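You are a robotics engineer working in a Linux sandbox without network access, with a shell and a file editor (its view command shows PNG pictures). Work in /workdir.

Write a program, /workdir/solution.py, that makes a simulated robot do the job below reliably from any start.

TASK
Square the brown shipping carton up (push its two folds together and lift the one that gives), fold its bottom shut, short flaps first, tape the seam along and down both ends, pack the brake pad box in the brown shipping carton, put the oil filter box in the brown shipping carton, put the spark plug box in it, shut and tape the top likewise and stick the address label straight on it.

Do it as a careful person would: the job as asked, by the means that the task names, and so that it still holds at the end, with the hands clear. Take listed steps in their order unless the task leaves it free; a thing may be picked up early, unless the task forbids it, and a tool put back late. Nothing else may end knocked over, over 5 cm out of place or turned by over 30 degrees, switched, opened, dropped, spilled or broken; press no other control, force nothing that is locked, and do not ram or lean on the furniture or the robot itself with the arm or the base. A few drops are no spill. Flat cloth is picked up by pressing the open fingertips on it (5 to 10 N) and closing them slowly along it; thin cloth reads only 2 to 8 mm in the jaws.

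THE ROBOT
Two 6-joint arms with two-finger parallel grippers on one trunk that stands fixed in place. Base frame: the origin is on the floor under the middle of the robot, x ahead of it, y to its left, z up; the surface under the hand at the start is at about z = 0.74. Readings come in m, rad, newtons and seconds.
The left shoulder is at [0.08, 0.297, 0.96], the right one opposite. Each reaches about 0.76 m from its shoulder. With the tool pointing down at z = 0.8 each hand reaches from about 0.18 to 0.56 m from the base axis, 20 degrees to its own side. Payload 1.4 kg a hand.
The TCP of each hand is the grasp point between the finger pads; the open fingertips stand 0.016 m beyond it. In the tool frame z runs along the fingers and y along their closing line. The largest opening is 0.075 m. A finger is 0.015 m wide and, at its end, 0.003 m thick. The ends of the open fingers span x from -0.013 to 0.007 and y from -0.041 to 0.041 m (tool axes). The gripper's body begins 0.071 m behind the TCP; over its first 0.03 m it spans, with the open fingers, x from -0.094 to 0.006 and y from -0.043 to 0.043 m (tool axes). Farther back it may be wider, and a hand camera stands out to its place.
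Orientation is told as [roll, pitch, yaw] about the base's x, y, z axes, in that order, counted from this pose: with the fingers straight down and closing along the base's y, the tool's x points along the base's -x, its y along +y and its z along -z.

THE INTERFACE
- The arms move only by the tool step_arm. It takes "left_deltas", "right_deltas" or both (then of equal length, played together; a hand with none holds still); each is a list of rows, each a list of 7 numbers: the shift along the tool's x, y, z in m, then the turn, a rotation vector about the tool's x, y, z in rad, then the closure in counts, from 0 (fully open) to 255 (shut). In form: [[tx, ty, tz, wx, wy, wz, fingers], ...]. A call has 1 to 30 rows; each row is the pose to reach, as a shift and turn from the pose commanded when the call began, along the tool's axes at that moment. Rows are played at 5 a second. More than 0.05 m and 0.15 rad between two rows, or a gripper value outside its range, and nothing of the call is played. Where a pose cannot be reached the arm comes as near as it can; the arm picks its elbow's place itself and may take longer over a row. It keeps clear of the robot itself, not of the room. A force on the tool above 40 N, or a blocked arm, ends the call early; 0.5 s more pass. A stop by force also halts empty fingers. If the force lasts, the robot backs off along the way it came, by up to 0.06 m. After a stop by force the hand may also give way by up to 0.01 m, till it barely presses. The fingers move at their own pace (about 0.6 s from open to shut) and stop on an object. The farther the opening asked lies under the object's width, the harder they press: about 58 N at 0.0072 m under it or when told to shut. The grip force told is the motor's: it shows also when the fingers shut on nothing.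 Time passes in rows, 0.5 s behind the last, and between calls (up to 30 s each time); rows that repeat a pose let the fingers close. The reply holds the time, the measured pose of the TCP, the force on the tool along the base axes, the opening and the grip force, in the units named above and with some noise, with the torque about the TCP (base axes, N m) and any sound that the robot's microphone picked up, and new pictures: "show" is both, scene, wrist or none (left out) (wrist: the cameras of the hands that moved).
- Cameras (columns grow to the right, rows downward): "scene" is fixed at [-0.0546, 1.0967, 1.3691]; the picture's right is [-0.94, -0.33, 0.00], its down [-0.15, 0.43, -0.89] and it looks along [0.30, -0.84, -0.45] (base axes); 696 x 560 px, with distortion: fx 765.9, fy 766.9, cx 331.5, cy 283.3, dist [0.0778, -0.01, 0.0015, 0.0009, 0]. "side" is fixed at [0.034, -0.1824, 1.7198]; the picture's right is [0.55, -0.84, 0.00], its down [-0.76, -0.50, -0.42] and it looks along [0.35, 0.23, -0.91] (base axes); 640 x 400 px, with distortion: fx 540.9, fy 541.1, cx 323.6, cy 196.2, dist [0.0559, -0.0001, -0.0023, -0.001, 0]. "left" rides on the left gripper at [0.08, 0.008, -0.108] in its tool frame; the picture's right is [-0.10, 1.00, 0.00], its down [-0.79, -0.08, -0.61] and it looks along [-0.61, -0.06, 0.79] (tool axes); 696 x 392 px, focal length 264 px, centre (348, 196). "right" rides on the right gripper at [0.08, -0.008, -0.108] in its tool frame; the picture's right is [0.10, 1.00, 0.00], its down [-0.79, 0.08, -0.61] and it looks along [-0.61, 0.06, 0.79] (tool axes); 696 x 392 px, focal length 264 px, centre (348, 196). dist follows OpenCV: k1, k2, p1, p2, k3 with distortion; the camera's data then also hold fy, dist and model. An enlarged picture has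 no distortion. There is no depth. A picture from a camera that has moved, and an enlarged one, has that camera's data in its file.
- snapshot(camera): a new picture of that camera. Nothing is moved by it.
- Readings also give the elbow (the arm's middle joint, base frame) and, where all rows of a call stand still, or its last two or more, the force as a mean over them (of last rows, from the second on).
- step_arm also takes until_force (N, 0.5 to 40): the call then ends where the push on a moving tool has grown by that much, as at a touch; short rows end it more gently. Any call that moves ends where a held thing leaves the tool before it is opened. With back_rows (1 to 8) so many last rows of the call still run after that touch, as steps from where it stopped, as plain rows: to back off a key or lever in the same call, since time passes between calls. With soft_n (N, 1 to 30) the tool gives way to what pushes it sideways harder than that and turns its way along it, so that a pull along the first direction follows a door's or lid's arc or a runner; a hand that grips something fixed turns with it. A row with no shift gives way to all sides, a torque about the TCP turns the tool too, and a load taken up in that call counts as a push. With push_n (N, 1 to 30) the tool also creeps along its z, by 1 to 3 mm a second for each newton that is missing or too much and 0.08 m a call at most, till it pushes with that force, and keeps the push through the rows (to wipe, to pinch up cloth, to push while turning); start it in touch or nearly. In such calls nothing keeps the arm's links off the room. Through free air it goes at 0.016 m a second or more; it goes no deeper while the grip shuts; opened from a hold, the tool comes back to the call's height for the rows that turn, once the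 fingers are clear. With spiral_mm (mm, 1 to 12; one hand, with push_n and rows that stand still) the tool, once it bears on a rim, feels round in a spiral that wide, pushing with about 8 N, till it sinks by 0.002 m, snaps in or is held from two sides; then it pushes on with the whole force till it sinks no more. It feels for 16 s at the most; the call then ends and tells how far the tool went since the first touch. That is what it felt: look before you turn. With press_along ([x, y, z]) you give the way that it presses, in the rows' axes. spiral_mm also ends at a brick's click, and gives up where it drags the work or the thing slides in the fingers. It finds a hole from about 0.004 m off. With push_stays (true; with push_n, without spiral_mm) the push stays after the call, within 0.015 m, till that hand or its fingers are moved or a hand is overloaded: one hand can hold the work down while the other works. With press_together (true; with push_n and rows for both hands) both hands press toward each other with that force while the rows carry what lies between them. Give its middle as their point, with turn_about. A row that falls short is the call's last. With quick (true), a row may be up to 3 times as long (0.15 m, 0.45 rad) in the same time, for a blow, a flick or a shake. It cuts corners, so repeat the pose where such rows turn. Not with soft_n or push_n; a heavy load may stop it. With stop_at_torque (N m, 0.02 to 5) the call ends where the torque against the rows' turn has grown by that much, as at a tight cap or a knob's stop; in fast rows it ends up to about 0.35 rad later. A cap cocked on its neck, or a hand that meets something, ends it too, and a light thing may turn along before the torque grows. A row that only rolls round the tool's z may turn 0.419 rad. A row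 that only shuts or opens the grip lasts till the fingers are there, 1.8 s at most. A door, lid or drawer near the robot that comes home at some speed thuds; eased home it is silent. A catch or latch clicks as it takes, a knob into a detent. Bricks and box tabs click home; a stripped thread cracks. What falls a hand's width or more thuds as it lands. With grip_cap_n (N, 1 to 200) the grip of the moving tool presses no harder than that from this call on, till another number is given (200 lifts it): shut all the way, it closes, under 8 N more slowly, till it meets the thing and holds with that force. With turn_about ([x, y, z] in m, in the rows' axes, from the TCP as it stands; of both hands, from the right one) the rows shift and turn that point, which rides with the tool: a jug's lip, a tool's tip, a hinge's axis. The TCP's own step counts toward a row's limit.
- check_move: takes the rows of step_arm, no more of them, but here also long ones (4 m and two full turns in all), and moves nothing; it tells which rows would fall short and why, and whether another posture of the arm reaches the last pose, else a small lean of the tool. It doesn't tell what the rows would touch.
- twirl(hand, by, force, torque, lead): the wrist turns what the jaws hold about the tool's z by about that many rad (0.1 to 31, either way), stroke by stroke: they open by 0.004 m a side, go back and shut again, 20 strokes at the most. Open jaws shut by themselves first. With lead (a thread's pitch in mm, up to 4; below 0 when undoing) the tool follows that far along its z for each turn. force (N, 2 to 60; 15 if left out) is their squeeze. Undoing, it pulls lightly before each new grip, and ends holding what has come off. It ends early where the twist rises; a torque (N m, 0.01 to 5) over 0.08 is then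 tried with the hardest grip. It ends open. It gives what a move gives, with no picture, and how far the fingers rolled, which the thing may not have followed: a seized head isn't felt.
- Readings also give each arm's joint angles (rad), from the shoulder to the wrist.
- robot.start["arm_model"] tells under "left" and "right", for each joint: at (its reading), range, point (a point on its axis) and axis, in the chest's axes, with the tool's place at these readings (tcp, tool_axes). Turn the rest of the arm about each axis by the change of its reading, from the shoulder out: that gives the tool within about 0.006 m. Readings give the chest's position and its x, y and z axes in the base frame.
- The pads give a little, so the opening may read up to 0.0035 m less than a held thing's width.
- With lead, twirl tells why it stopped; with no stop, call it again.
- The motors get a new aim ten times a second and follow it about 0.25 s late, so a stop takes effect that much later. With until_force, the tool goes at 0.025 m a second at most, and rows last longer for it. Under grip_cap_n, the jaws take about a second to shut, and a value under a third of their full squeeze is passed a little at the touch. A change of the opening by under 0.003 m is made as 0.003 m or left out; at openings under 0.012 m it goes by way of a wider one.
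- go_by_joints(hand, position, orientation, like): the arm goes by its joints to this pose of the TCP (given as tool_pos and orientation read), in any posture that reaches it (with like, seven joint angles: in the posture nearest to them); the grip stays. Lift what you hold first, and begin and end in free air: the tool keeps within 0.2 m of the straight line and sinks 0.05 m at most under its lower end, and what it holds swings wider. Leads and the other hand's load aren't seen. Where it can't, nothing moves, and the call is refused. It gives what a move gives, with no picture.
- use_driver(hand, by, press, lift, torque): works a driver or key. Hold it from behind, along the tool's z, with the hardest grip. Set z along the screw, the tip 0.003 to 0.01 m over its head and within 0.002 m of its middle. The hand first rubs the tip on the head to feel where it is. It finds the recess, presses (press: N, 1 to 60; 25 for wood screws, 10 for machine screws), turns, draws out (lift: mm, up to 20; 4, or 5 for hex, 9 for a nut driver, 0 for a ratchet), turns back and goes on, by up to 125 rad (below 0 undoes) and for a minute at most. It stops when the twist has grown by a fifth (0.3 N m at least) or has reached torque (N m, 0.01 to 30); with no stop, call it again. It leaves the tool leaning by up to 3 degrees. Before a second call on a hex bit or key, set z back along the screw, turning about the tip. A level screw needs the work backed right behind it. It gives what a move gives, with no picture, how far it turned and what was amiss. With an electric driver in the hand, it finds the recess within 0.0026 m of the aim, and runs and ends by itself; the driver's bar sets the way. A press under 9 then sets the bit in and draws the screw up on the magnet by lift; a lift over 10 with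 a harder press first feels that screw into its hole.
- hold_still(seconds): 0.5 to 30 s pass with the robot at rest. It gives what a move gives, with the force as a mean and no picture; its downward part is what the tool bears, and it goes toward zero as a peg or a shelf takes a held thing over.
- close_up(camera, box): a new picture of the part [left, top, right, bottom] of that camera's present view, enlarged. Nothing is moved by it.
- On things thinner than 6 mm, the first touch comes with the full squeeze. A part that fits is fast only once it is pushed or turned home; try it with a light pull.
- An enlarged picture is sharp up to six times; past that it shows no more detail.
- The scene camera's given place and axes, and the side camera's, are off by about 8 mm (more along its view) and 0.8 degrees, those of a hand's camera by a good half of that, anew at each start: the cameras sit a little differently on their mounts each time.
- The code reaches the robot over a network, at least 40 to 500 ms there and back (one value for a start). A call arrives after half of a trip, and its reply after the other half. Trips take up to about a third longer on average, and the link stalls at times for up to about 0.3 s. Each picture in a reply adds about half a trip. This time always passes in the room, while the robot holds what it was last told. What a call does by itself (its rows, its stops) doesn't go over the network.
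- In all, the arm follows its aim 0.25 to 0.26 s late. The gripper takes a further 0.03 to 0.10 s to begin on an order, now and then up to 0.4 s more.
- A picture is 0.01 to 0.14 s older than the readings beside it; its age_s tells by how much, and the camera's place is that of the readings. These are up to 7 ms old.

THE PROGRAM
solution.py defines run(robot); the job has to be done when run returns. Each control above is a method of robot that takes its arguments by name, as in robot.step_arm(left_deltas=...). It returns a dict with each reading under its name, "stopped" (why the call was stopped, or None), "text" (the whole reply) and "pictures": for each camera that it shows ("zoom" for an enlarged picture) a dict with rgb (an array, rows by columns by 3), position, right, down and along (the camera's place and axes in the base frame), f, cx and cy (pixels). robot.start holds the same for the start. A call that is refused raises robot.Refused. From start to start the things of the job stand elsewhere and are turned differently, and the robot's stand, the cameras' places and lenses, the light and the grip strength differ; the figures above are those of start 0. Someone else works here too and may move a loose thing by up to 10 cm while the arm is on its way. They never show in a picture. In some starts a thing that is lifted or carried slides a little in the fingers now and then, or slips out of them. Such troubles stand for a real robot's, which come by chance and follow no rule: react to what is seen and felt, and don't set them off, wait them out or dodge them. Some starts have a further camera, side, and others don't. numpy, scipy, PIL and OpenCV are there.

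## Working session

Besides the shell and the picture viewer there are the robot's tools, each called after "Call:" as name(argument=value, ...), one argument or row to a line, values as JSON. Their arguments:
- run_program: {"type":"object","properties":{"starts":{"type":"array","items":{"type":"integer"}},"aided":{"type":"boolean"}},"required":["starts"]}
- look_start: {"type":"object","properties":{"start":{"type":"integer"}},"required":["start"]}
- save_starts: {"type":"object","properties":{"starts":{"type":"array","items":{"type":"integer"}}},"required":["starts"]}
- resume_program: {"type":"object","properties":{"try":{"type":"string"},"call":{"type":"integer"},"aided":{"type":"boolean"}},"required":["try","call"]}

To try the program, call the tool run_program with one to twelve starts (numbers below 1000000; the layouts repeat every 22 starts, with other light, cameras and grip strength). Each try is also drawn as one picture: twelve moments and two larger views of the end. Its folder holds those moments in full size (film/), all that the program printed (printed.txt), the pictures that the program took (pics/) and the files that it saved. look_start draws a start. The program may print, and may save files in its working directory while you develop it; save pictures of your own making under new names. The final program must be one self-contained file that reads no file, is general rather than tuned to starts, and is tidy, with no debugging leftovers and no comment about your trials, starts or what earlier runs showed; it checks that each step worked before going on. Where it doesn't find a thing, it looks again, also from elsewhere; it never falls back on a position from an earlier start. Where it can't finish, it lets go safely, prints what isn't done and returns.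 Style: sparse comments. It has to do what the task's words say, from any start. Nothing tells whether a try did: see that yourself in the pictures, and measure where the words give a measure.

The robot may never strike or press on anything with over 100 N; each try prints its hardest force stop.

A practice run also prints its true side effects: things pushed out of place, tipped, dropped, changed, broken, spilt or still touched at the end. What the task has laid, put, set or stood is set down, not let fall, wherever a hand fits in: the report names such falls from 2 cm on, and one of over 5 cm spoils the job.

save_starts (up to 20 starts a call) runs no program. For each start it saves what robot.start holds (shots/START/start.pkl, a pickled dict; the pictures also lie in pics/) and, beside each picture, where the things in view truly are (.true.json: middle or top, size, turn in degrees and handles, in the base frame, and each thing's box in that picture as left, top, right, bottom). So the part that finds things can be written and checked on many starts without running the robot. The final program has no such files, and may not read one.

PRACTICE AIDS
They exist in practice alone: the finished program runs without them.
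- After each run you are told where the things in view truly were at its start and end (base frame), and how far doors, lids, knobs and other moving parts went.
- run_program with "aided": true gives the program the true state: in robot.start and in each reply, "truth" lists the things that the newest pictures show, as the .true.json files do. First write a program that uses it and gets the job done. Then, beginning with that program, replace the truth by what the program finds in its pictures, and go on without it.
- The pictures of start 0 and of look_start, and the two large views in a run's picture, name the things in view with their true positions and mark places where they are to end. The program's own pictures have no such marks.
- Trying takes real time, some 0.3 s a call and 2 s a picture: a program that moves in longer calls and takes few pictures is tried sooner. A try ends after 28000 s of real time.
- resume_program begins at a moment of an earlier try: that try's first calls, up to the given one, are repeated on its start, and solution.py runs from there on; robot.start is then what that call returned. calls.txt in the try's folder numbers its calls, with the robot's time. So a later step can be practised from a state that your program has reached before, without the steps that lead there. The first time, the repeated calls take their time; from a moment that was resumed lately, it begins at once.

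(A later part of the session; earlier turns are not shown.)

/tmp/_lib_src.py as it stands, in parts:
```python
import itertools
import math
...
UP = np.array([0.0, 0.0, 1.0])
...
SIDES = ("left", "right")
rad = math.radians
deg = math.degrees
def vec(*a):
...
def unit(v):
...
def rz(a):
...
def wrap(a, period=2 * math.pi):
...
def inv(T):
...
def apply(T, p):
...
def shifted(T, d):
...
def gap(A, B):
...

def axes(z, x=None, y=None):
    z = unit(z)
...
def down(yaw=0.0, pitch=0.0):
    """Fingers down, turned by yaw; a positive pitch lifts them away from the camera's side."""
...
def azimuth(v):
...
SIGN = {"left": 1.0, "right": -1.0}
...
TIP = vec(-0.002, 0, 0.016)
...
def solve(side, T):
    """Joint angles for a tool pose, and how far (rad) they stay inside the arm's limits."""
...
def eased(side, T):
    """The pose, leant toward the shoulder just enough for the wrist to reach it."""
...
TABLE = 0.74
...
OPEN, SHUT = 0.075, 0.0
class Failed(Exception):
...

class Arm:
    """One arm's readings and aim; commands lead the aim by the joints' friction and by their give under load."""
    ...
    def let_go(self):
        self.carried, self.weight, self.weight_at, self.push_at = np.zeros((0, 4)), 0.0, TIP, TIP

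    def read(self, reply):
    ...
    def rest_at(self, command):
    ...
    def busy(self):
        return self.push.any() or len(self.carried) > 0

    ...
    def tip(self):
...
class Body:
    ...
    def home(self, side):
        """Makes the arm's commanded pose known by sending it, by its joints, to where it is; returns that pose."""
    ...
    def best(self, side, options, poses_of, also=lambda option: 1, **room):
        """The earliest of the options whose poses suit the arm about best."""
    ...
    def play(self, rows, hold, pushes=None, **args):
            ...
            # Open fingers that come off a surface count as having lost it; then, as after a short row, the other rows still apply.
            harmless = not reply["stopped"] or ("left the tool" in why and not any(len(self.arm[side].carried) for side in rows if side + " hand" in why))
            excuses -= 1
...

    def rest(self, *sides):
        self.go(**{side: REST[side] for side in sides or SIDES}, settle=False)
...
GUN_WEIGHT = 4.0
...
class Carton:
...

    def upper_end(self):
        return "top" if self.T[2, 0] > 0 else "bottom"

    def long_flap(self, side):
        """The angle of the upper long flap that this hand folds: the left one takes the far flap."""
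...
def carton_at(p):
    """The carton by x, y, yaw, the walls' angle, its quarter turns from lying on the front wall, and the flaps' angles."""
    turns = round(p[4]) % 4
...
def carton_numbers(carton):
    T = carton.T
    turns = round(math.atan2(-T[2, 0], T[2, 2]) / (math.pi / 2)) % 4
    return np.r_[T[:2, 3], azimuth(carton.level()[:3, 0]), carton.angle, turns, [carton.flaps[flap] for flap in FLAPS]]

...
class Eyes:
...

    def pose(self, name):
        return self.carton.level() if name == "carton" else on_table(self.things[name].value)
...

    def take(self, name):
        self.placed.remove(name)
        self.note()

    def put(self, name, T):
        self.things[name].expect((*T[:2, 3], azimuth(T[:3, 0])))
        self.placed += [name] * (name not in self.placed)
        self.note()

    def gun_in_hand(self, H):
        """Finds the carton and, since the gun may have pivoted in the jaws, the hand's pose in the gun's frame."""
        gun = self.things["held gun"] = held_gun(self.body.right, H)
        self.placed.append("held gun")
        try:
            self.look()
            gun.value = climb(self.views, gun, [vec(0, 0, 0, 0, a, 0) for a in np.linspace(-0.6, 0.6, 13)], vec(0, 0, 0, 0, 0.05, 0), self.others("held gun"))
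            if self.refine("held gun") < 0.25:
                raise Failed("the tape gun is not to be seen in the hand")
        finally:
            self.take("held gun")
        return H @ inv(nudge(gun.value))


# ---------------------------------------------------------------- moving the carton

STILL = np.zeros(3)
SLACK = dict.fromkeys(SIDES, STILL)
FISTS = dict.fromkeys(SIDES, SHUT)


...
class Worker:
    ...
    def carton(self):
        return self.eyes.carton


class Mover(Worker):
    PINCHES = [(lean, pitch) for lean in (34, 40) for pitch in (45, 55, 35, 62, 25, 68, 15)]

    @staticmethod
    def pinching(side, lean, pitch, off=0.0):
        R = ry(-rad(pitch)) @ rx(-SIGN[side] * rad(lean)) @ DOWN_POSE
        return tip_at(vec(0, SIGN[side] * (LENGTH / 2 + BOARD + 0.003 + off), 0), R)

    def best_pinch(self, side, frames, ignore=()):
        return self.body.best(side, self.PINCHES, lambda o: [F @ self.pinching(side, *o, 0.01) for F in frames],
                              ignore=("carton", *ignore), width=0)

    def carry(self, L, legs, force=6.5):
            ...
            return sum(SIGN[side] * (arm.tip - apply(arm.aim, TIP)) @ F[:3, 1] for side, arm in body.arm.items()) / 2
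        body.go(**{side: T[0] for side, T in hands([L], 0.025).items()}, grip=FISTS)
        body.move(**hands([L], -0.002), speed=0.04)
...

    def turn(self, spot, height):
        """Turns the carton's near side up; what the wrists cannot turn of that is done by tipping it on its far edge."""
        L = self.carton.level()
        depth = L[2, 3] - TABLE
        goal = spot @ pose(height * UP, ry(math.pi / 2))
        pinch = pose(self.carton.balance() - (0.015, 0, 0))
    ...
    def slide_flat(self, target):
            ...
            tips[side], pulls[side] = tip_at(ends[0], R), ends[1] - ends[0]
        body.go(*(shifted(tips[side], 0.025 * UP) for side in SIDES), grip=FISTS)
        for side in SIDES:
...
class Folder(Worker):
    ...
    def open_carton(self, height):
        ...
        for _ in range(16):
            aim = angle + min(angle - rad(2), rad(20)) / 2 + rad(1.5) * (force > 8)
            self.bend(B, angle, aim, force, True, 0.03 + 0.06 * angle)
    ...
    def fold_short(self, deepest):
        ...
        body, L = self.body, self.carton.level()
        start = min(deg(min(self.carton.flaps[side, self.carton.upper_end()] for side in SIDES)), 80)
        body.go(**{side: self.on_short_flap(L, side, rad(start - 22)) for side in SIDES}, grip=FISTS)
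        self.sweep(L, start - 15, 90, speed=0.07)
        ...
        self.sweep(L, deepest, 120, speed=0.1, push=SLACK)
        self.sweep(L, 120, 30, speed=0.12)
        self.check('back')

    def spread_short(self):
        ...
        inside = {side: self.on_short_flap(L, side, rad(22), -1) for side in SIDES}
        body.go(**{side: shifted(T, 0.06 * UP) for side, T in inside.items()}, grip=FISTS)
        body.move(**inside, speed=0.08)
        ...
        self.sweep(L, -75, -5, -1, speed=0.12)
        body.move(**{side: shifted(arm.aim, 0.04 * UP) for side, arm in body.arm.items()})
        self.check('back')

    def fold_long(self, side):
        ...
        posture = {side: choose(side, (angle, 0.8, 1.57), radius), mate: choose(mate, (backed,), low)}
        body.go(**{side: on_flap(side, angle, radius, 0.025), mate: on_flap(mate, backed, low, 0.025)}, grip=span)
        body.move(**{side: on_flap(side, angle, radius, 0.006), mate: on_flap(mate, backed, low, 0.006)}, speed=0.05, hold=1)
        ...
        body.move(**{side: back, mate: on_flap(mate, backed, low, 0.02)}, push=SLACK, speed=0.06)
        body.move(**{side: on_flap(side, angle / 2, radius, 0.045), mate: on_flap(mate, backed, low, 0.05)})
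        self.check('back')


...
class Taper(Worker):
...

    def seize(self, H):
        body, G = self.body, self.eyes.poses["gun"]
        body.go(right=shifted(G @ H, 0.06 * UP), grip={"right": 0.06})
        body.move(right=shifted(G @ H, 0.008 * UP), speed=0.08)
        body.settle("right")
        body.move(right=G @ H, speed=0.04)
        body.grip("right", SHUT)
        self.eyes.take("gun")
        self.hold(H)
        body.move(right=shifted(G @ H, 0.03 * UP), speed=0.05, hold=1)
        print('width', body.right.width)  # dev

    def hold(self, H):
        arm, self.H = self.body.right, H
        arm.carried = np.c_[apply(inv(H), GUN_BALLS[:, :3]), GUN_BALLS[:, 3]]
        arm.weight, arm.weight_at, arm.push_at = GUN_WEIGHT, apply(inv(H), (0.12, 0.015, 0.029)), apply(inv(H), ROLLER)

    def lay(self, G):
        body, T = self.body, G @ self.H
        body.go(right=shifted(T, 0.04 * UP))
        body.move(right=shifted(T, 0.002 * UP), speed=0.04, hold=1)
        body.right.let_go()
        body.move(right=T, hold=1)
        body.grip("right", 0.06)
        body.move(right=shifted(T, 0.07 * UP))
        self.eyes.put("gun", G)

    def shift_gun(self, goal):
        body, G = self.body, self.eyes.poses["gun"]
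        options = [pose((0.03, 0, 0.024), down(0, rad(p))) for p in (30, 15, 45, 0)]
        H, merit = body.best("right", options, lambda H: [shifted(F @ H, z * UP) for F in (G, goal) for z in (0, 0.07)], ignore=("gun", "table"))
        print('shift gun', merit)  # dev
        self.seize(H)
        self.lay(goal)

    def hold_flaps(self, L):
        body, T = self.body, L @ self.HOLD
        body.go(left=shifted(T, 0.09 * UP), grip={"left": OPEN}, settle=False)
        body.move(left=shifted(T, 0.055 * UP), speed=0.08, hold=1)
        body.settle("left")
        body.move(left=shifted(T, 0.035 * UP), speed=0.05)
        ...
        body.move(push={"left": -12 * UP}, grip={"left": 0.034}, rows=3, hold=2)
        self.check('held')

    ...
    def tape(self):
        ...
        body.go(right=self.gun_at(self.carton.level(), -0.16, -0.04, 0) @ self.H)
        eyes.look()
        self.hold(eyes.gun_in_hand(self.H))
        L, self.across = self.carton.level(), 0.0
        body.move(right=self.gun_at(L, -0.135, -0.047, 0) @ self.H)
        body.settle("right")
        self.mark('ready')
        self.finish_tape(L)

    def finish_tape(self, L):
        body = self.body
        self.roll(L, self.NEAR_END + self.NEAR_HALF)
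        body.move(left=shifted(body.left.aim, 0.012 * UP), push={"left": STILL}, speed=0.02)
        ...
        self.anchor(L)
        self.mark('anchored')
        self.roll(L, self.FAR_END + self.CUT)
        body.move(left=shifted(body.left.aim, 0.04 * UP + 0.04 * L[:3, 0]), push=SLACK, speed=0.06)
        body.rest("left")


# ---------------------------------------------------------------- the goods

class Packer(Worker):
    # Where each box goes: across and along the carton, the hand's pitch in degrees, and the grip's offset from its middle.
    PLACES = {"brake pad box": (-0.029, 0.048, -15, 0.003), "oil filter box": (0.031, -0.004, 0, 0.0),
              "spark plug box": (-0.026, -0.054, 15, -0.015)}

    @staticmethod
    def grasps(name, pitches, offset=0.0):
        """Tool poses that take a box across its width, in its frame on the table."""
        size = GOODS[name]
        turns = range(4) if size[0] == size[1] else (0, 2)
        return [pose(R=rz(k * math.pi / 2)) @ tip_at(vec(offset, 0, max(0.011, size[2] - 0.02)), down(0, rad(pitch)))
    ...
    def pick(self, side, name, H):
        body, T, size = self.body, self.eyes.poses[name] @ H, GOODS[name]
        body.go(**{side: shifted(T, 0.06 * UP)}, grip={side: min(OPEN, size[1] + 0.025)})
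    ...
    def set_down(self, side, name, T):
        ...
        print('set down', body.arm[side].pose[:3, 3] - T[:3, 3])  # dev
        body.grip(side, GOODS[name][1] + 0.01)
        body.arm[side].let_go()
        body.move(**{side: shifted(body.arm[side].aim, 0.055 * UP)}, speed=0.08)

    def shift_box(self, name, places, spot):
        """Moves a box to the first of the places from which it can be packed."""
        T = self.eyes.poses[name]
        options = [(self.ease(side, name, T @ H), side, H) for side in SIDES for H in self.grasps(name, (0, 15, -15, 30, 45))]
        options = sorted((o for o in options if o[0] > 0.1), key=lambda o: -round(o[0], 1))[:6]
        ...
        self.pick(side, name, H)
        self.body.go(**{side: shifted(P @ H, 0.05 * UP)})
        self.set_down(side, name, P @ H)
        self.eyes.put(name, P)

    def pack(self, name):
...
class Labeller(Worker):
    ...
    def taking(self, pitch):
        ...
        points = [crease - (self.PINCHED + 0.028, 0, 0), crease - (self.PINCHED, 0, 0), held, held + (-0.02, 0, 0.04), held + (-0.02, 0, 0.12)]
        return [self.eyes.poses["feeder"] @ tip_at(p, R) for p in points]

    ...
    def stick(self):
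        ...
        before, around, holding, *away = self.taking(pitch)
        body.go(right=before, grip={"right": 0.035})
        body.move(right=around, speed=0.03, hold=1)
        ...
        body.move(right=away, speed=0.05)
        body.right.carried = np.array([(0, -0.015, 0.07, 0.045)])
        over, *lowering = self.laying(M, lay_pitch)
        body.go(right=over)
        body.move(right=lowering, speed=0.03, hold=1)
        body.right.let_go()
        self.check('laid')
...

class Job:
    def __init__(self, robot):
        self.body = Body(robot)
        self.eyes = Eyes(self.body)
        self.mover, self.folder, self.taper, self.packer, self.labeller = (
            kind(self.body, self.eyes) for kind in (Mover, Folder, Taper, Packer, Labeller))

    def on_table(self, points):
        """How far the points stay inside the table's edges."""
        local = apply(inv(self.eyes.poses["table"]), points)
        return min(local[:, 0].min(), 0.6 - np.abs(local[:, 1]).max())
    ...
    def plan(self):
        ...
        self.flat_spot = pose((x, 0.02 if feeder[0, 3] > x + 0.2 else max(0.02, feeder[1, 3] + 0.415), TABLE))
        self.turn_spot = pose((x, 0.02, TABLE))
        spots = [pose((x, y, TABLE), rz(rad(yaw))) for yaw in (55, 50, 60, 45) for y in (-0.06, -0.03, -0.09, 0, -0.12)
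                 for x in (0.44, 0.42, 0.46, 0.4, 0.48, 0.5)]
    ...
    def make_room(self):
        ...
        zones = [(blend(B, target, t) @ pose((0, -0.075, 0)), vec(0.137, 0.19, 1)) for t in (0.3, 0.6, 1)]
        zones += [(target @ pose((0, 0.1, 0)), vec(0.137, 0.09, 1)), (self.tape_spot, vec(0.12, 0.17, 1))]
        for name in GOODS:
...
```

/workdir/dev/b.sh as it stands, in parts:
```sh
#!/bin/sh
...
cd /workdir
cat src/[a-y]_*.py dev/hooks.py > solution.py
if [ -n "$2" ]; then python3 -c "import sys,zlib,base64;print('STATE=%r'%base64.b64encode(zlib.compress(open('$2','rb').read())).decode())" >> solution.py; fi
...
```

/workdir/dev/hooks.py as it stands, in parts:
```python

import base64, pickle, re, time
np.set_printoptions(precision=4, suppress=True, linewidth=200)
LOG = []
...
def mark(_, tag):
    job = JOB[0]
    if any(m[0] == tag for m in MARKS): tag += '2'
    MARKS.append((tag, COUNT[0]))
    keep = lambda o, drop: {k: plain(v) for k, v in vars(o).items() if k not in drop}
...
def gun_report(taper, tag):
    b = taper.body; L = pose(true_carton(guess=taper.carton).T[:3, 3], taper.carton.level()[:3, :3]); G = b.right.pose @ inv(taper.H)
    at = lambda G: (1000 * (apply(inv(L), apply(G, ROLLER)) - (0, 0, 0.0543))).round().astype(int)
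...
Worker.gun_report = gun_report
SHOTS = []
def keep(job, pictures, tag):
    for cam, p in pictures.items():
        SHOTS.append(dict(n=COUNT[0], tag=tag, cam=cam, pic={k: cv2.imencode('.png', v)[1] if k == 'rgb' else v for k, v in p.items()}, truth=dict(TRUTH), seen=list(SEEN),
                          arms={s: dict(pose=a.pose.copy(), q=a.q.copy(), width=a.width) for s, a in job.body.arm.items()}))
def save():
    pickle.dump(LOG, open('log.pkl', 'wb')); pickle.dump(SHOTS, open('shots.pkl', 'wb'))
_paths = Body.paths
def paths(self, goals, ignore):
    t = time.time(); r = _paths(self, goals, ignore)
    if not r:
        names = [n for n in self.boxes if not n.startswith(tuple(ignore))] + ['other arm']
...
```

```bash
cd /workdir; df -h . | tail -1; du -sh runs; ls runs/049_start13 runs/049_start13/pics | head -40 | paste -s; cat runs/049_start13/pics/*1_scene.json | head -c 600; cat dev/lg.py
```

```text
/dev/vda        252G  2.0G   80G   3% /
330M	runs
runs/049_start13:	calls.txt	film	film.png	log.pkl	pics	printed.txt	shots.pkl	solution.py	state_packed.pkl	state_short2.pkl	state_shut2.pkl	state_spread.pkl	state_upright.pkl		runs/049_start13/pics:	328_scene.json	328_scene.png	329_scene.json	329_scene.png	341_scene.json	341_scene.png	350_scene.json	350_scene.png	368_left.json	368_left.png	388_left.json	388_left.png	410_left.json	410_left.png	412_scene.json	412_scene.png	426_scene.json	426_scene.png	439_scene.json	439_scene.png	452_scene.json	452_scene.png	473_scene.json	473_scene.png
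{"position": [0.6452, 0.7147, 1.214], "right": [-0.9431, 0.3324, 0.0], "down": [0.1572, 0.4461, -0.8811], "along": [-0.2929, -0.831, -0.473], "f": 741.3, "cx": 331.5, "cy": 283.3, "fy": 742.2, "dist": [0.0778, -0.01, 0.0015, 0.0009, 0], "model": "radial", "age_s": 0.101}import sys
from lib import *
L=pickle.load(open(sys.argv[1]+'/log.pkl','rb')); a,b=int(sys.argv[2]),int(sys.argv[3]); what=sys.argv[4:] or ['left','right']
for l in L:
    if a<=l['n']<=b:
        r=l['r']; o=f"{l['n']} {l['name'][:4]} t={r.get('clock')} n={max(len(l['kw'].get(s+'_deltas',[])) for s in SIDES)}"
        for s in SIDES:
            if s in what and s+'_tool_pos' in r:
                R=Rotation.from_euler("xyz", r[s+"_orientation"]).as_matrix()@DOWN_POSE; T=pose(r[s+'_tool_pos'],R)
                o+=f" | {s[0]} tip={apply(T,TIP).round(3)} e={np.round(1000*(T[:3,3]-l['aim'][s][:3,3])).astype(int)} F={np.round(r[s+'_wrist_force']).astype(int)} w={r[s+'_grip_width']}"
        for t in r.get('truth') or []:
            if any(w in t['name'] for w in what if w not in SIDES) and 'flap' not in t['name'] and 'wall' not in t['name'] and 'inside' not in t['name']: o+=f" | {t['name'][:9]} {t['centre']} y{t['yaw']} t{t.get('tilt')} {t.get('handles','')}"
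        print(o, (r.get('stopped') or '')[:60])
```

```bash
cd /workdir; python3 - <<'E'
def edit(p,*pairs):
    s=open(p).read()
    for a,b in pairs:
        assert a in s,(p,a); s=s.replace(a,b)
    open(p,'w').write(s)
open('dev/ed.py','w').write('''def edit(p,*pairs):
    import glob
    p=glob.glob('/workdir/src/'+p+'_*.py')[0] if len(p)==1 else '/workdir/'+p
    s=open(p).read()
    for a,b in pairs:
        if '…' in a:
            x,y=a.split('…'); i=s.index(x); j=s.index(y,i+len(x))+len(y) if y else len(s); s=s[:i]+b+s[j:]
        else:
            assert a in s,(p,a); s=s.replace(a,b)
    open(p,'w').write(s)
''')
import sys; sys.path.insert(0,'dev')
from ed import edit
edit('c',('''class Arm:''','''class Moved(Failed):
    pass


class Arm:'''),
('''        self.carried, self.weight, self.weight_at, self.push_at = np.zeros((0, 4)), 0.0, TIP, TIP''','''        self.load, self.carried, self.weight, self.weight_at, self.push_at = None, np.zeros((0, 4)), 0.0, TIP, TIP'''),
("return self.push.any() or len(self.carried) > 0","return self.push.any() or self.load"),
("not any(len(self.arm[side].carried) for side","not any(self.arm[side].load for side"),
('''    def rest(self, *sides):''','''    def withdraw(self, side):
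        """Eases the hand off whatever it is near, step by step along the way that gains the most room."""
        arm = self.arm[side]
        arm.rest_at(self.home(side))
        room, path = self.room(side), [arm.aim]
        for _ in range(5):
            options = [shifted(path[-1], 0.012 * unit(way)) for way in (*itertools.product((0, -1, 1), (0, -1, 1), (0, 1)), -arm.aim[:3, 2])]
            Q, slack = map(np.array, zip(*(solve(side, T) for T in options)))
            rise = [T[2, 3] for T in options]
            path.append(options[np.argmax(np.minimum(room(Q), 0.03).sum(1) + 0.3 * np.array(rise) + 0.1 * np.minimum(slack, 0.1))])
        self.move(**{side: path}, speed=0.04)

    def rest(self, *sides):'''))
edit('g',('''    def take(self, name):…''','''    def take(self, name):
        self.placed = [other for other in self.placed if other != name]
        self.note()

    def put(self, name, T):
        self.things[name].expect((*T[:2, 3], azimuth(T[:3, 0])))
        self.placed = [other for other in self.placed if not other.endswith(name)] + [name]
        self.note()

    def gun_in_hand(self, H):
        """The hand's pose in the frame of the gun, which may have pivoted in the jaws."""
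        gun = self.things["held gun"] = held_gun(self.body.right, H)
        self.placed += ["held gun"] * ("held gun" not in self.placed)
        self.snap()
        pivot = np.eye(6)[4]
        gun.value = climb(self.views, gun, np.linspace(-0.6, 0.6, 13)[:, None] * pivot, 0.05 * pivot, self.others("held gun"))
        if self.refine("held gun") < 0.25:
            raise Failed("the tape gun is not to be seen in the hand")
        return H @ inv(nudge(gun.value))

    def showing(self, points, colour):
        """For each point on or in the carton, how much it looks of this colour in the last pictures, or NaN if it is hidden."""
        parts, sums = self.things["carton"].parts(), np.zeros((2, len(points)))
        for view in self.views:
            pixels, depth = view.project(points)
            weight = view.visible(pixels, depth) * (cast(view.T[:3, 3], view.rays(pixels), parts)[0] > depth - 0.004) * (view.focal[0] / depth) ** 2
            sums += weight * view.likeness(view.sample(pixels[None]))[0, :, COLOURS.index(colour)], weight
        return sums[0] / np.where(sums[1] > 0, sums[1], np.nan)
'''))
edit('h',('''        return self.eyes.carton

''','''        return self.eyes.carton

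    def approach(self, name, left=None, right=None, grip=None):
        """Takes the hands to where their work on a thing begins, and makes sure that it is still there."""
        body, before = self.body, self.eyes.pose(name)
        body.go(left, right, grip)
        aims = [arm.aim for arm in body.arm.values()]
        self.eyes.look(name)
        if not near(before, self.eyes.pose(name), 0.008, 0.1):
            raise Moved(f"the {name} has moved")
        if any(aim is not arm.aim for aim, arm in zip(aims, body.arm.values())):
            body.go(left, right)

'''),
("body.go(**{side: T[0] for side, T in hands([L], 0.025).items()}, grip=FISTS)",'self.approach("carton", **{side: T[0] for side, T in hands([L], 0.025).items()}, grip=FISTS)'),
("    def turn(self, spot, height):","    def turn(self, spot):"),
("        depth = L[2, 3] - TABLE\n","        depth, height = L[2, 3] - TABLE, HEIGHTS[(self.carton.turns() + 1) % 4] + 0.001\n"),
("body.go(*(shifted(tips[side], 0.025 * UP) for side in SIDES), grip=FISTS)",'self.approach("carton", *(shifted(tips[side], 0.025 * UP) for side in SIDES), grip=FISTS)'))
edit('a',('''def axes(''','''def near(A, B, distance, angle):
    return (np.array(gap(A, B)) < (distance, angle)).all()


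def axes('''))
edit('d',('''    def upper_end(self):''','''    def turns(self):
        """Its quarter turns from lying on the front wall."""
        return round(math.atan2(-self.T[2, 0], self.T[2, 2]) / (math.pi / 2)) % 4

    def upper_end(self):'''),('''    def long_flap(self, side):''','''    def short_flaps(self):
        return np.degrees([self.flaps[side, self.upper_end()] for side in SIDES])

    def long_flap(self, side):'''))
edit('f',('''    T = carton.T
    turns = round(math.atan2(-T[2, 0], T[2, 2]) / (math.pi / 2)) % 4
    return np.r_[T[:2, 3], azimuth(carton.level()[:3, 0]), carton.angle, turns,''','''    return np.r_[carton.T[:2, 3], azimuth(carton.level()[:3, 0]), carton.angle, carton.turns(),'''),
("its quarter turns from lying on the front wall, and","its quarter turns and"))
edit('i',('''        beside = shifted(self.on_fold(B, rad(2)), -0.016 * y)…        angle, force = rad(2), 8.0
''','''        flat = self.carton.angle < rad(6)
        start = rad(2) if flat else self.carton.angle
        inward = y * math.cos(start) - UP * math.sin(start)
        beside = shifted(self.on_fold(B, start), -0.016 * inward)
        self.approach("carton", shifted(stop, 0.035 * UP), shifted(beside, 0.03 * UP), grip=FISTS)
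        body.move(shifted(stop, 0.018 * UP), shifted(beside, 0.01 * UP), speed=0.05)
        for side in SIDES[:1 + flat]:
            body.touch(side, -0.03 * UP)
        lift = flat * (body.right.tip[2] + height - apply(beside, TIP)[2])
        B = shifted(B, (apply(inv(B), body.left.tip)[1] - 0.003 - LENGTH / 2) * y + lift * UP)
        hook = self.on_fold(B, start)
        body.move(right=[shifted(beside, lift * UP), shifted(hook, -0.002 * inward)], push={"left": -3 * UP}, speed=0.03)
        body.move(right=shifted(hook, -0.007 * inward), speed=0.03, hold=1)
        body.settle("right", tolerance=0.0012, along=UP, tries=5 * flat)
        angle, force = start, 8.0
'''),("min(angle - rad(2), rad(20))","min(angle - start, rad(20))"),
("start = min(deg(min(self.carton.flaps[side, self.carton.upper_end()] for side in SIDES)), 80)","start = min(*self.carton.short_flaps(), 80)"),
("body.go(**{side: self.on_short_flap(L, side, rad(start - 22))",'self.approach("carton", **{side: self.on_short_flap(L, side, rad(start - 22))'),
("body.go(**{side: shifted(T, 0.06 * UP) for side, T in inside.items()}",'self.approach("carton", **{side: shifted(T, 0.06 * UP) for side, T in inside.items()}'),
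("body.go(**{side: on_flap(side, angle, radius, 0.025)",'self.approach("carton", **{side: on_flap(side, angle, radius, 0.025)'))
edit('j',('''    def seize(self, H):…    def hold_flaps(self, L):''','''    def seize(self, H):
        body, eyes = self.body, self.eyes
        if body.right.load:
            return
        self.approach("gun", right=shifted(eyes.pose("gun") @ H, 0.06 * UP), grip={"right": 0.06})
        T = eyes.pose("gun") @ H
        body.move(right=shifted(T, 0.008 * UP), speed=0.08)
        body.settle("right")
        body.move(right=T, speed=0.04)
        if not 0.012 < body.grip("right", SHUT) < 0.03:
            body.grip("right", 0.06)
            raise Failed("the jaws missed the tape gun's handle")
        eyes.take("gun")
        self.hold(H)
        body.move(right=shifted(T, 0.03 * UP), speed=0.05, hold=1)

    def hold(self, H):
        arm, self.H = self.body.right, H
        arm.load, arm.carried = "gun", np.c_[apply(inv(H), GUN_BALLS[:, :3]), GUN_BALLS[:, 3]]
        arm.weight, arm.weight_at, arm.push_at = GUN_WEIGHT, apply(inv(H), (0.12, 0.015, 0.029)), apply(inv(H), ROLLER)

    def lay(self, G):
        body = self.body
        body.go(right=eased("right", shifted(G @ self.H, 0.05 * UP)), settle=False)
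        self.hold(self.eyes.gun_in_hand(self.H))
        T = G @ self.H
        body.move(right=shifted(T, 0.02 * UP), speed=0.05, hold=1)
        body.settle("right")
        body.move(right=shifted(T, 0.002 * UP), speed=0.03, hold=1)
        body.right.let_go()
        self.eyes.put("gun", G)
        body.move(right=T, hold=1, rows=2)
        body.grip("right", 0.06)
        body.move(right=eased("right", shifted(T, 0.07 * UP)))
        self.eyes.look("gun")

    def shift_gun(self, goal):
        G = self.eyes.pose("gun")
        options = [pose((0.03, 0, 0.024), down(0, rad(p))) for p in (30, 15, 45, 0)]
        H, merit = self.body.best("right", options, lambda H: [shifted(F @ H, z * UP) for F in (G, goal) for z in (0, 0.07)], ignore=("gun", "table"))
        print('shift gun', merit)  # dev
        self.seize(H)
        self.lay(goal)

    def hold_flaps(self, L):'''),
('''        body.go(left=shifted(T, 0.09 * UP), grip={"left": OPEN}, settle=False)''','''        self.approach("carton", left=shifted(T, 0.09 * UP), grip={"left": OPEN})'''),
('''        self.check('held')''','''        self.carton.flaps.update({(wall, self.carton.upper_end()): math.pi / 2 for wall in HINGE})
        self.eyes.note()
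        self.check('held')'''),
('''        eyes.look()
        self.hold(eyes.gun_in_hand(self.H))
''','''        self.hold(eyes.gun_in_hand(self.H))
        if not eyes.find("carton") or min(map(self.carton.long_flap, SIDES)) < rad(72):
            raise Failed("the long flaps are not held down")
'''),
('''        self.mark('ready')
        self.finish_tape(L)

    def finish_tape(self, L):
        body = self.body
''',''),("        self.mark('anchored')\n",""))
edit('i',('''        self.sweep(L, 120, 30, speed=0.12)
''','''        self.sweep(L, 120, 30, speed=0.12)
        self.carton.flaps.update({(side, self.carton.upper_end()): math.pi / 2 for side in SIDES})
'''),('''        body.move(**{side: shifted(arm.aim, 0.04 * UP) for side, arm in body.arm.items()})
''','''        body.move(**{side: shifted(arm.aim, 0.04 * UP) for side, arm in body.arm.items()})
        self.carton.flaps.update({(side, self.carton.upper_end()): rad(-35) for side in SIDES})
'''),('''mate: on_flap(mate, backed, low, 0.05)})
''','''mate: on_flap(mate, backed, low, 0.05)})
        self.carton.flaps[self.carton.long_wall(side), self.carton.upper_end()] = 0.55 * angle
'''))
edit('d',('''    def long_flap(self, side):…self.upper_end()]
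''','''    def long_wall(self, side):
        """The wall whose flap this hand folds: the left hand takes the far one."""
        return "back" if SIGN[side] * self.T[:3, 2] @ self.level()[:3, 0] > 0 else "front"

    def long_flap(self, side):
        return self.flaps[self.long_wall(side), self.upper_end()]
'''))
edit('k',('''        body, T, size = self.body, self.eyes.poses[name] @ H, GOODS[name]…for x in (-reach, 0, reach)])
''','''        body, arm, size = self.body, self.body.arm[side], GOODS[name]
        opening, reach = min(OPEN, size[1] + 0.025), (size[0] - size[1]) / 2
        self.approach(name, **{side: shifted(self.eyes.pose(name) @ H, 0.06 * UP)}, grip={side: opening})
        T = self.eyes.pose(name) @ H
        body.move(**{side: [shifted(T, 0.045 * UP), T]}, speed=0.08, hold=1)
        if abs(body.grip(side, SHUT, 12) - size[1]) > 0.008:
            body.grip(side, opening)
            raise Failed(f"the jaws missed the {name}")
        self.eyes.take(name)
        self.H, arm.load = H, name
        arm.carried = np.array([(*apply(inv(H), (x, 0, size[2] / 2)), size[1] * 0.6) for x in (-reach, 0, reach)])
        body.move(**{side: shifted(T, 0.05 * UP)})
'''),('T = self.eyes.poses[name]\n','T = self.eyes.pose(name)\n'),('self.eyes.poses[name]','self.eyes.pose(name)'),
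('''        body.grip(side, GOODS[name][1] + 0.01)
        body.arm[side].let_go()
''','''        body.arm[side].let_go()
        body.grip(side, GOODS[name][1] + 0.01)
'''),
('''        self.body.go(**{side: shifted(P @ H, 0.05 * UP)})
        self.set_down(side, name, P @ H)
        self.eyes.put(name, P)
''','''        self.put_on_table(side, name, P)

    def put_on_table(self, side, name, P):
        self.body.go(**{side: shifted(P @ self.H, 0.05 * UP)})
        self.set_down(side, name, P @ self.H)
        self.eyes.put(name, P)
        self.eyes.look(name)

    def inside(self, name):
        """Whether the last pictures show the box's colour in the carton."""
        floor = np.mgrid[-0.07:0.071:0.005, -0.1:0.101:0.005, 0:1].reshape(3, -1).T + (GOODS[name][2] - HINGE["left"]) * UP
        shown = self.eyes.showing(apply(self.carton.level(), floor), COLOURS[self.eyes.things[name].prisms[0].colour])
        print('inside', name, np.nansum(shown) * 0.005 ** 2 / GOODS[name][:2].prod(), np.isnan(shown).mean())  # dev
        return name not in self.eyes.placed and np.nansum(shown) * 0.005 ** 2 > 0.1 * GOODS[name][:2].prod()
'''))
edit('l',('self.eyes.poses["feeder"]','self.eyes.pose("feeder")'),
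('''        body.go(right=before, grip={"right": 0.035})''','''        self.approach("feeder", right=before, grip={"right": 0.035})'''),
("body.right.carried = np.array","body.right.load, body.right.carried = \"label\", np.array"),
("        body.go(right=over)\n","        body.go(right=over)\n        self.eyes.snap()\n"))
edit('y',('self.eyes.poses["table"]','self.eyes.pose("table")'),('eyes.poses["feeder"]','eyes.pose("feeder")'),('eyes.poses["gun"]','eyes.pose("gun")'),('eyes.poses[name]','eyes.pose(name)'),
("        self.turn_spot = pose((x, 0.02, TABLE))\n","        self.turn_spot = pose((max(0.37, 0.09 - self.on_table([(0, 0.02, 0)])), 0.02, TABLE))\n"),
("(self.tape_spot, vec(0.12, 0.17, 1))]","(self.turn_spot, vec(0.137, 0.17, 1)), (self.tape_spot, vec(0.12, 0.17, 1))]"),
('''    def square(self):…''','''    def achieve(self, what, done, act, tries=3):
        """Acts until a look shows that the step is done; the act is told how often it has failed."""
        failures = moves = 0
        while not done():
            if failures >= tries or moves > 5:
                raise Failed(f"could not {what}")
            try:
                act(failures)
                self.eyes.look()
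            except Moved as trouble:
                print(trouble)
                moves += 1
                continue
            except Failed as trouble:
                print(f"trying to {what}: {trouble}")
                self.recover()
            failures += 1
        self.mark(what)

    def recover(self):
        body, eyes = self.body, self.eyes
        lost = [arm for arm in body.arm.values() if arm.load in eyes.things and arm.width < 0.008]
        for arm in lost:
            eyes.put(arm.load, eyes.pose(arm.load))
            arm.let_go()
        for side in SIDES[::-1]:
            with contextlib.suppress(Failed):
                body.withdraw(side)
        eyes.look()
        for side, arm in body.arm.items():
            if arm.load in GOODS:
                self.packer.put_on_table(side, arm.load, eyes.pose(arm.load))

    def bring_gun(self, goal):
        self.achieve("move the tape gun", lambda: not self.body.right.load and near(self.eyes.pose("gun"), goal, 0.02, 0.15),
                     lambda _: self.taper.shift_gun(goal))

    def square(self):
        def act(failures):
            if self.carton.angle < rad(12) and not near(self.carton.floor(), self.flat_spot, 0.02, 0.1):
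                self.mover.slide_flat(self.flat_spot)
                self.eyes.look()
            B = self.folder.open_carton((0.005, 0.004, 0.0065, 0.003, 0.008)[failures])
            if B is not None:
                self.folder.overbend(B)
        self.achieve("square the carton", lambda: self.carton.angle > rad(74), act, 5)

    def turn_to(self, turns):
        self.achieve("turn the carton", lambda: self.carton.turns() == turns, lambda _: self.mover.turn(self.turn_spot), 6)

    def place(self, spot):
        self.achieve("place the carton", lambda: near(on_table(carton_numbers(self.carton)), spot, 0.022, 0.11), lambda _: self.mover.place(spot))

    def shut(self):
        self.achieve("fold the short flaps", lambda: min(self.carton.short_flaps()) > 84, lambda failures: self.folder.fold_short(150 + 5 * failures))
        self.place(self.tape_spot)
        for side in SIDES:
            self.achieve("fold a long flap", lambda: self.carton.long_flap(side) > rad(38), lambda _: self.folder.fold_long(side))

    def tape(self):
        def act(_):
            self.taper.tape()
            self.taped = True
            self.eyes.snap()
            self.taper.lay(self.gun_station)
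            self.taper.inspect()
        self.taped = False
        self.achieve("tape the seam", lambda: self.taped, act, 2)

    def pack(self):
        self.achieve("spread the short flaps", lambda: max(self.carton.short_flaps()) < -15, lambda _: self.folder.spread_short())
        self.body.rest()
        for name in GOODS:
            self.achieve(f"pack the {name}", lambda: self.packer.inside(name), lambda _: self.packer.pack(name))

    def run(self):
        self.eyes.survey()
        self.plan()
        self.bring_gun(self.gun_station)
        self.make_room()
        self.square()
        self.turn_to(1)
        self.shut()
        self.tape()
        self.place(self.turn_spot)
        self.turn_to(2)
        self.turn_to(3)
        self.pack()
        self.shut()
        self.tape()
        self.bring_gun(self.gun_home)
        self.place(self.turn_spot)
        self.labeller.stick()
        self.body.rest()
        self.eyes.snap()
'''),('''    def on_table(self, points):''','''    def on_table(self, points):'''),
('''class Job:
    def __init__(self, robot):
        self.body = Body(robot)
        self.eyes = Eyes(self.body)
''','''class Job(Worker):
    def __init__(self, robot):
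        body = Body(robot)
        super().__init__(body, Eyes(body))
'''))
edit('a',('import itertools','import contextlib\nimport itertools'))
edit('j',('''        body.rest("left")
''','''        body.rest("left")

    def inspect(self):
        """Looks at both ends of the carton and at its lid."""
        body, L = self.body, self.carton.level()
        goals = {}
        for side in SIDES:
            end = SIGN[side] * L[:3, 1]
            target = apply(L, (0, SIGN[side] * LENGTH / 2, LID - 0.02))
            options = [target + reach * (rz(rad(way)) @ end * math.cos(rad(rise)) + UP * math.sin(rad(rise)))
                       for reach in (0.22, 0.28) for rise in (45, 55, 35) for way in (0, 25, -25, 45, -45)]
            goals[side], merit = body.best(side, [T for point in options for T in self.eyes.lookouts(side, point, target)], lambda T: [T], lambda T: 0.8, width=OPEN)
            print('inspect', side, merit, goals[side][:3, 3])  # dev
        body.go(**goals, grip=dict.fromkeys(SIDES, OPEN), settle=False)
'''))
edit('g',('''    def pose(self, name):''','''    def lookouts(self, side, point, target):
        """Hand poses that put its camera at the point with the target in view, beside or between the fingers."""
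        cameras = [pose(point, down(yaw, pitch) @ self.lens[side][:3, :3]) for yaw in np.arange(-2.4, 2.5, 0.4) for pitch in (0, 0.3)]
        ahead = [apply(inv(C), target) for C in cameras]
        return [C @ inv(self.lens[side]) for C, (x, y, z) in zip(cameras, ahead) if abs(x) < z and -0.5 * z < y < -0.1 * z]

    def pose(self, name):'''))

edit('dev/hooks.py',
('import base64, pickle, re, time\n','''import base64, pickle, re, time, builtins, traceback
OUT = []
def print(*a):
    OUT.append(' '.join(map(str, a)))
    if 'LOUD' in globals(): builtins.print(*a)
'''),
("""    if any(m[0] == tag for m in MARKS): tag += '2'
""","""    tag = f"{len(MARKS):02d}_{tag.split()[0]}"
"""),
("def true_pose(t, z=None)…if 'Eyes' not in globals(): Eyes = TruthEyes\n",'''def unknown_state(u): return {k: v for k, v in vars(u).items() if k in ('value', 'mean', 'trust', 'seen')}
def eyes_state(e):
    return dict(u={g: {n: unknown_state(u) for n, u in getattr(e, g).items() if n != 'held gun'} for g in ('things', 'flaws', 'mounts')},
                rest=plain(dict(placed=[n for n in e.placed if n != 'held gun'], carton=e.carton, lens=e.lens, tints=e.tints)))
def eyes_restore(e, d):
    for g, us in d['u'].items():
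        for n, u in us.items(): vars(getattr(e, g)[n]).update(u)
    vars(e).update(unplain(d['rest']))
Eyes.state, Eyes.restore = eyes_state, eyes_restore
_view, _snap, _find, _gun_in_hand, _survey = Eyes.view, Eyes.snap, Eyes.find, Eyes.gun_in_hand, Eyes.survey
SHOTS, SNAPS, TAKEN = [], [], [0]
def view(e, camera, picture=None):
    own = picture is None
    picture = picture or e.body.call('snapshot', camera=camera)['pictures'][camera]
    SHOTS.append(dict(n=COUNT[0], cam=camera, index=TAKEN[0] if own else None, pic={k: v for k, v in picture.items() if k != 'rgb' or not own}, truth=dict(TRUTH), seen=list(SEEN),
                      arms={s: dict(pose=a.told, q=a.joints, width=a.width, strain=a.strain) for s, a in e.body.arm.items()}))
    TAKEN[0] += own
    return _view(e, camera, picture)
def snap(e):
    k = len(SHOTS); _snap(e)
    SEEN.update({n: TRUTH[n] for s in SHOTS[k:] for n in s['seen']})
    SNAPS.append(dict(n=COUNT[0], shots=range(k, len(SHOTS)), eyes=e.state(), seen=dict(SEEN), finds=[], H=JOB[0].taper.H if e.body.right.load == 'gun' else None))
def true_numbers(name, T):
    if name in GOODS and name in T: return vec(*T[name]['centre'][:2], rad(T[name]['yaw']))
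    if name == 'feeder' and 'label feeder' in T: return vec(*T['label feeder']['centre'][:2], rad(T['label feeder']['yaw'] + 90))
    if name == 'gun' and 'red tape gun' in T: return vec(*T['red tape gun']['handles'][0][:2], rad(T['red tape gun']['yaw']))
def vision_error(name, value, true):
    d = value - true; d[2] = wrap(d[2], math.pi / 2 if name[0] == 'o' else math.pi if name in GOODS else 2 * math.pi)
    d = np.r_[1000 * d[:2], np.degrees(d[2:])]
    return d.round().astype(int), np.abs(d[:2]).max() > 6 or abs(d[2]) > 4 or (name == 'carton' and (abs(d[3]) > 5 or np.abs(d[4:]).max() > 7))
def find(e, name):
    t = time.time(); guess = e.carton; ok = _find(e, name)
    c = true_carton(guess=guess) if name == 'carton' else None
    true = carton_numbers(c) if c not in (None, guess) else true_numbers(name, SEEN)
    SNAPS[-1]['finds'].append((name, true))
    d, bad = vision_error(name, e.things[name].value, true) if true is not None else (np.r_[1000 * e.things[name].value[:2], np.degrees(e.things[name].value[2:])].round().astype(int), False)
    print(f"{'BAD' if bad or not ok else 'see'} {len(SNAPS) - 1} #{COUNT[0]} {name} {e.share:.2f} {' '.join(map(str, d))} {time.time() - t:.0f}s")
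    if 'TRUST' in globals() and true is not None and name in e.placed:
        if name == 'carton' and not (np.abs(d[:5]) > (6, 6, 4, 5, 9)).any() and ok: true[:3] = e.things[name].value[:3]
        if bad or not ok or name == 'carton': e.things[name].expect(true)
        if name == 'carton': e.carton = carton_at(true)
        return True
    return ok
def gun_in_hand(e, H):
    H2 = _gun_in_hand(e, H); P = e.body.right.pose; g = e.things['held gun']
    print('gun in hand', len(SNAPS) - 1, f'{g.confirmed():.2f}', g.value.round(3), 'roller err', (1000 * (apply(P @ inv(H2), ROLLER) - apply(true_gun(P @ inv(H)), ROLLER))).round() if TRUTH else '')
    return H2
def survey(e):
    _survey(e)
    for n in e.placed:
        true = true_numbers(n, TRUTH); print('survey', n, f'{e.things[n].confirmed():.2f}', e.things[n].value[:3].round(3), vision_error(n, e.things[n].value, true)[0] if true is not None else '')
    for s in SIDES: print('flaws', s, (1000 * e.flaws[s].value).round().astype(int))
Eyes.view, Eyes.snap, Eyes.find, Eyes.gun_in_hand, Eyes.survey = view, snap, find, gun_in_hand, survey
'''),
("SHOTS = []\ndef keep(…open('shots.pkl', 'wb'))\n",'''def save():
    pickle.dump(LOG, open('log.pkl', 'wb')); pickle.dump((SHOTS, SNAPS), open('snaps.pkl', 'wb')); open('out.txt', 'w').write('\\n'.join(OUT) + '\\n')
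    builtins.print(MARKS[-1:], OUT[-1][-200:])
'''),
("    b = taper.body; L =","    if not TRUTH: return brief(taper, tag)\n    b = taper.body; L ="))
E
cat > dev/y1.py <<'E'
TRUST = True
def run(robot):
    job = begin(robot)
    try: job.run()
    except Exception: print(traceback.format_exc())
    finally: save()
E
cat > dev/fake.py <<'E'
"""Offline stand-in: arms follow their aims exactly, looks confirm what is expected."""
from lib import *
import lib, time
exec(open('/workdir/dev/hooks.py').read(), vars(lib))
from lib import *
print=builtins.print
CLOCK=[0.0]
def fake_call(self, name, **kw):
    COUNT[0]+=1
    n=max([len(kw.get(s+'_deltas',[])) for s in SIDES]); CLOCK[0]+=n/5+0.8
    for a in self.arm.values():
        a.pose=a.aim.copy(); a.q=a.aim_q.copy(); a.width=a.width if a.load else a.opening
        if solve(a.side,a.aim)[1]<0 and not getattr(a,'warned',0)==COUNT[0]-1: lib.print('  !! unreachable',a.side,a.aim[:3,3],round(solve(a.side,a.aim)[1],2),[f.name for f in traceback.extract_stack()][-6:-3])
        if solve(a.side,a.aim)[1]<0: a.warned=COUNT[0]
    return {'stopped':None,'pictures':{},'text':''}
Body.call=fake_call
def fake_touch(self, side, way, force=7):
    self.move(**{side: shifted(self.arm[side].aim, 0.55*way)}); return True
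def fake_grip(self, side, opening, force=200):
    self.move(grip={side:opening}); a=self.arm[side]; e=JOB[0].eyes
    if opening==0: a.width=min([(np.linalg.norm(e.pose(n)[:3,3]-a.tip),GOODS[n][1] if n in GOODS else 0.02) for n in ('gun',*GOODS)])[1]
    return a.width
Body.touch,Body.grip=fake_touch,fake_grip
Worker.check=Job.check=Worker.gun_report=lambda job,tag:None
Worker.mark=Job.mark=lambda job,tag:lib.print('MARK',tag)
Eyes.survey=Eyes.snap=lambda e:e.note()
Eyes.find=lambda e,n:True
Eyes.gun_in_hand=lambda e,H:H
Eyes.showing=lambda e,points,colour:np.ones(len(points))
def fresh(s):
    class R: start=lib.start(s)
    job=Job(R); JOB[:]=[job]; OUT.clear(); CLOCK[0]=0; e=job.eyes
    values,e.lens=pickle.load(open('/workdir/dev/layouts.pkl','rb'))[s]
    for n,v in values.items(): e.things[n].expect(v); e.things[n].seen=np.ones((1,2)); e.placed.append(n)
    e.note(); return job
E
cat > dev/w10.py <<'E'
from w1 import *
def one(k):
    S,body,e=setup(k); V=[mkview(e,s) for s in S]; e.calibrate(grouped(V)); return {n:e.things[n].value for n in e.placed},e.lens
from multiprocessing import Pool
pickle.dump(Pool(2).map(one,range(22)),open('layouts.pkl','wb'))
E
cat > dev/k3.py <<'E'
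from fake import *
def one(s):
    job=fresh(s); t=time.time()
    try: job.run()
    except Exception as x: OUT.append('!! '+repr(x)+' '+str([f'{f.name}:{f.lineno}' for f in traceback.extract_tb(x.__traceback__)][1:]))
    open(f'/tmp/fake{s}.txt','w').write('\n'.join(OUT))
    return f'== {s} clock {CLOCK[0]:.0f} cpu {time.time()-t:.0f}\n'+''.join(l[:150]+'\n' for l in dict.fromkeys(OUT) if '!!' in l or 'no path' in l or 'trying' in l)
from multiprocessing import Pool
print(''.join(Pool(2).map(one,list(map(int,sys.argv[1:])) or range(22),1)))
E
cd dev; python3 w10.py; python3 k3.py 13 0
```

```text
== 13 clock 835 cpu 11
  !! unreachable right [ 0.5096 -0.194   0.9745] -0.03 ['act', 'inspect', 'go']
== 0 clock 837 cpu 11
  !! unreachable left [0.4915 0.0026 0.9713] -0.13 ['achieve', 'act', 'tape']
```

```bash
cd /workdir/dev; python3 k3.py; grep -h "inspect\|label\|press" /tmp/fake13.txt /tmp/fake0.txt
```

```text
== 0 clock 837 cpu 11
  !! unreachable left [0.4915 0.0026 0.9713] -0.13 ['achieve', 'act', 'tape']
== 1 clock 58 cpu 2
!! ValueError('max() iterable argument is empty') ['run:2061', 'make_room:1980', 'shift_box:1822']
== 2 clock 40 cpu 2
!! ValueError('max() iterable argument is empty') ['run:2061', 'make_room:1980', 'shift_box:1822']
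== 3 clock 62 cpu 2
!! ValueError('max() iterable argument is empty') ['run:2061', 'make_room:1980', 'shift_box:1822']
== 4 clock 554 cpu 9
  !! unreachable right [0.4939 0.1268 0.8901] -0.08 ['act', 'overbend', 'bend']
  !! unreachable left [ 0.5131 -0.0269  0.969 ] -0.12 ['achieve', 'act', 'tape']
trying to place the carton: the hands cannot reach the carton's ends
!! Failed('could not place the carton') ['run:2070', 'shut:2037', 'place:2033', 'achieve:1987']
== 5 clock 808 cpu 11
== 6 clock 823 cpu 8
  !! unreachable right [ 0.5274 -0.176   0.9746] -0.15 ['act', 'inspect', 'go']
  !! unreachable left [0.421  0.0628 0.8266] -0.03 ['<lambda>', 'pack', 'set_down']
  !! unreachable right [ 0.6073 -0.1365  0.8145] -0.03 ['<lambda>', 'place', 'carry']
  !! unreachable left [0.5435 0.0672 0.8961] -0.32 ['achieve', 'act', 'tape']
  !! unreachable right [ 0.5274 -0.176   0.9009] -0.0 ['act', 'inspect', 'go']
== 7 clock 817 cpu 10
  !! unreachable left [0.5032 0.0668 0.9713] -0.09 ['achieve', 'act', 'tape']
== 8 clock 826 cpu 11
  !! unreachable right [ 0.4838 -0.1368  0.9747] -0.01 ['act', 'inspect', 'go']
== 9 clock 832 cpu 10
== 10 clock 840 cpu 9
  !! unreachable right [ 0.5098 -0.1945  0.975 ] -0.03 ['act', 'inspect', 'go']
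== 11 clock 60 cpu 2
!! ValueError('max() iterable argument is empty') ['run:2061', 'make_room:1980', 'shift_box:1822']
== 12 clock 38 cpu 2
!! ValueError('max() iterable argument is empty') ['run:2061', 'make_room:1980', 'shift_box:1822']
== 13 clock 835 cpu 11
  !! unreachable right [ 0.5096 -0.194   0.9745] -0.03 ['act', 'inspect', 'go']
== 14 clock 813 cpu 11
== 15 clock 23 cpu 3
!! ValueError('max() iterable argument is empty') ['run:2061', 'make_room:1980', 'shift_box:1822']
== 16 clock 38 cpu 3
!! ValueError('max() iterable argument is empty') ['run:2061', 'make_room:1980', 'shift_box:1822']
== 17 clock 21 cpu 2
!! ValueError('max() iterable argument is empty') ['run:2061', 'make_room:1980', 'shift_box:1822']
== 18 clock 814 cpu 9
  !! unreachable right [ 0.5098 -0.1948  0.9749] -0.03 ['act', 'inspect', 'go']
== 19 clock 842 cpu 9
  !! unreachable right [ 0.5134 -0.252   0.9745] -0.04 ['act', 'inspect', 'go']
== 20 clock 830 cpu 9
  !! unreachable right [ 0.4872 -0.2061  0.9744] -0.04 ['act', 'inspect', 'go']
== 21 clock 819 cpu 10
  !! unreachable right [ 0.484  -0.1375  0.9745] -0.0 ['act', 'inspect', 'go']

inspect left 0.8 [0.2309 0.0291 0.9487]
inspect right -1.145685646131182 [ 0.5096 -0.194   0.9745]
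  !! unreachable right [ 0.5096 -0.194   0.9745] -0.03 ['act', 'inspect', 'go']
inspect left 0.798 [0.2724 0.0051 0.9031]
inspect right 0.5202098291484342 [ 0.5228 -0.1751  0.9044]
label 46.0 0.996 38.0 1.0
press 1.0
inspect left 0.798 [ 0.2453 -0.0119  0.9773]
inspect right 0.11363057372526603 [ 0.4736 -0.222   0.9746]
inspect left 0.8 [0.2461 0.0163 0.8757]
inspect right 0.76 [ 0.5027 -0.2129  0.9045]
label 62.0 0.4299933368469681 38.0 1.0
press 1.0
```

```bash
cd /workdir/dev; python3 - <<'E'
from ed import edit
edit('j',("for reach in (0.22, 0.28) for rise in (45, 55, 35) for way in (0, 25, -25, 45, -45)]","for way in (0, 30, -30, 55, -55) for reach in (0.22, 0.28) for rise in (35, 50, 20)]"),
("body.move(left=shifted(body.left.aim, 0.05 * UP + 0.07 * L[:3, 1] + 0.04 * L[:3, 0]))",'body.move(left=eased("left", shifted(body.left.aim, 0.04 * UP + 0.07 * L[:3, 1] + 0.03 * L[:3, 0])))'))
edit('g',("for pitch in (0, 0.3)]","for pitch in (0, 0.3, 0.6)]"),("abs(x) < z and -0.5 * z < y < -0.1 * z","abs(x) < z and -0.55 * z < y < 0.2 * abs(x) - 0.1 * z"))
E
python3 k3.py 13 0 6 7; grep -h "inspect" /tmp/fake{13,0,6,7}.txt; cd ..; sh dev/b.sh dev/y1.py
```

```text
== 13 clock 830 cpu 12
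== 0 clock 830 cpu 12
  !! unreachable left [0.4915 0.0026 0.9713] -0.13 ['achieve', 'act', 'tape']
== 6 clock 824 cpu 9
  !! unreachable right [ 0.5041 -0.1912  0.9629] -0.02 ['act', 'inspect', 'go']
  !! unreachable left [0.421  0.0628 0.8266] -0.03 ['<lambda>', 'pack', 'set_down']
  !! unreachable right [ 0.6073 -0.1365  0.8145] -0.03 ['<lambda>', 'place', 'carry']
  !! unreachable left [0.5435 0.0672 0.8961] -0.32 ['achieve', 'act', 'tape']
== 7 clock 810 cpu 10
  !! unreachable left [0.5032 0.0668 0.9713] -0.09 ['achieve', 'act', 'tape']

inspect left 0.8 [0.212  0.045  0.9193]
inspect right 0.562 [ 0.5845 -0.2373  0.9331]
inspect left 0.796 [0.2536 0.0209 0.8737]
inspect right 0.5920000000000001 [ 0.5869 -0.2109  0.9104]
inspect left 0.8 [0.2287 0.0338 0.92  ]
inspect right 0.5920000000000001 [ 0.5645 -0.2457  0.984 ]
inspect left 0.796 [0.27   0.0098 0.8742]
inspect right 0.5940000000000001 [ 0.5516 -0.2589  0.8751]
inspect left 0.8 [0.2716 0.0752 0.92  ]
inspect right -1.2828548386119747 [ 0.5041 -0.1912  0.9629]
  !! unreachable right [ 0.5041 -0.1912  0.9629] -0.02 ['act', 'inspect', 'go']
inspect left 0.8 [0.2716 0.0752 0.8463]
inspect right 0.3234971892236287 [ 0.5124 -0.1831  0.875 ]
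inspect left 0.8 [0.2316 0.0755 0.9204]
inspect right 0.49711761545345845 [ 0.6041 -0.2072  0.9331]
inspect left 0.796 [0.2729 0.0515 0.8746]
inspect right 0.5920000000000001 [ 0.6064 -0.1808  0.9103]
```

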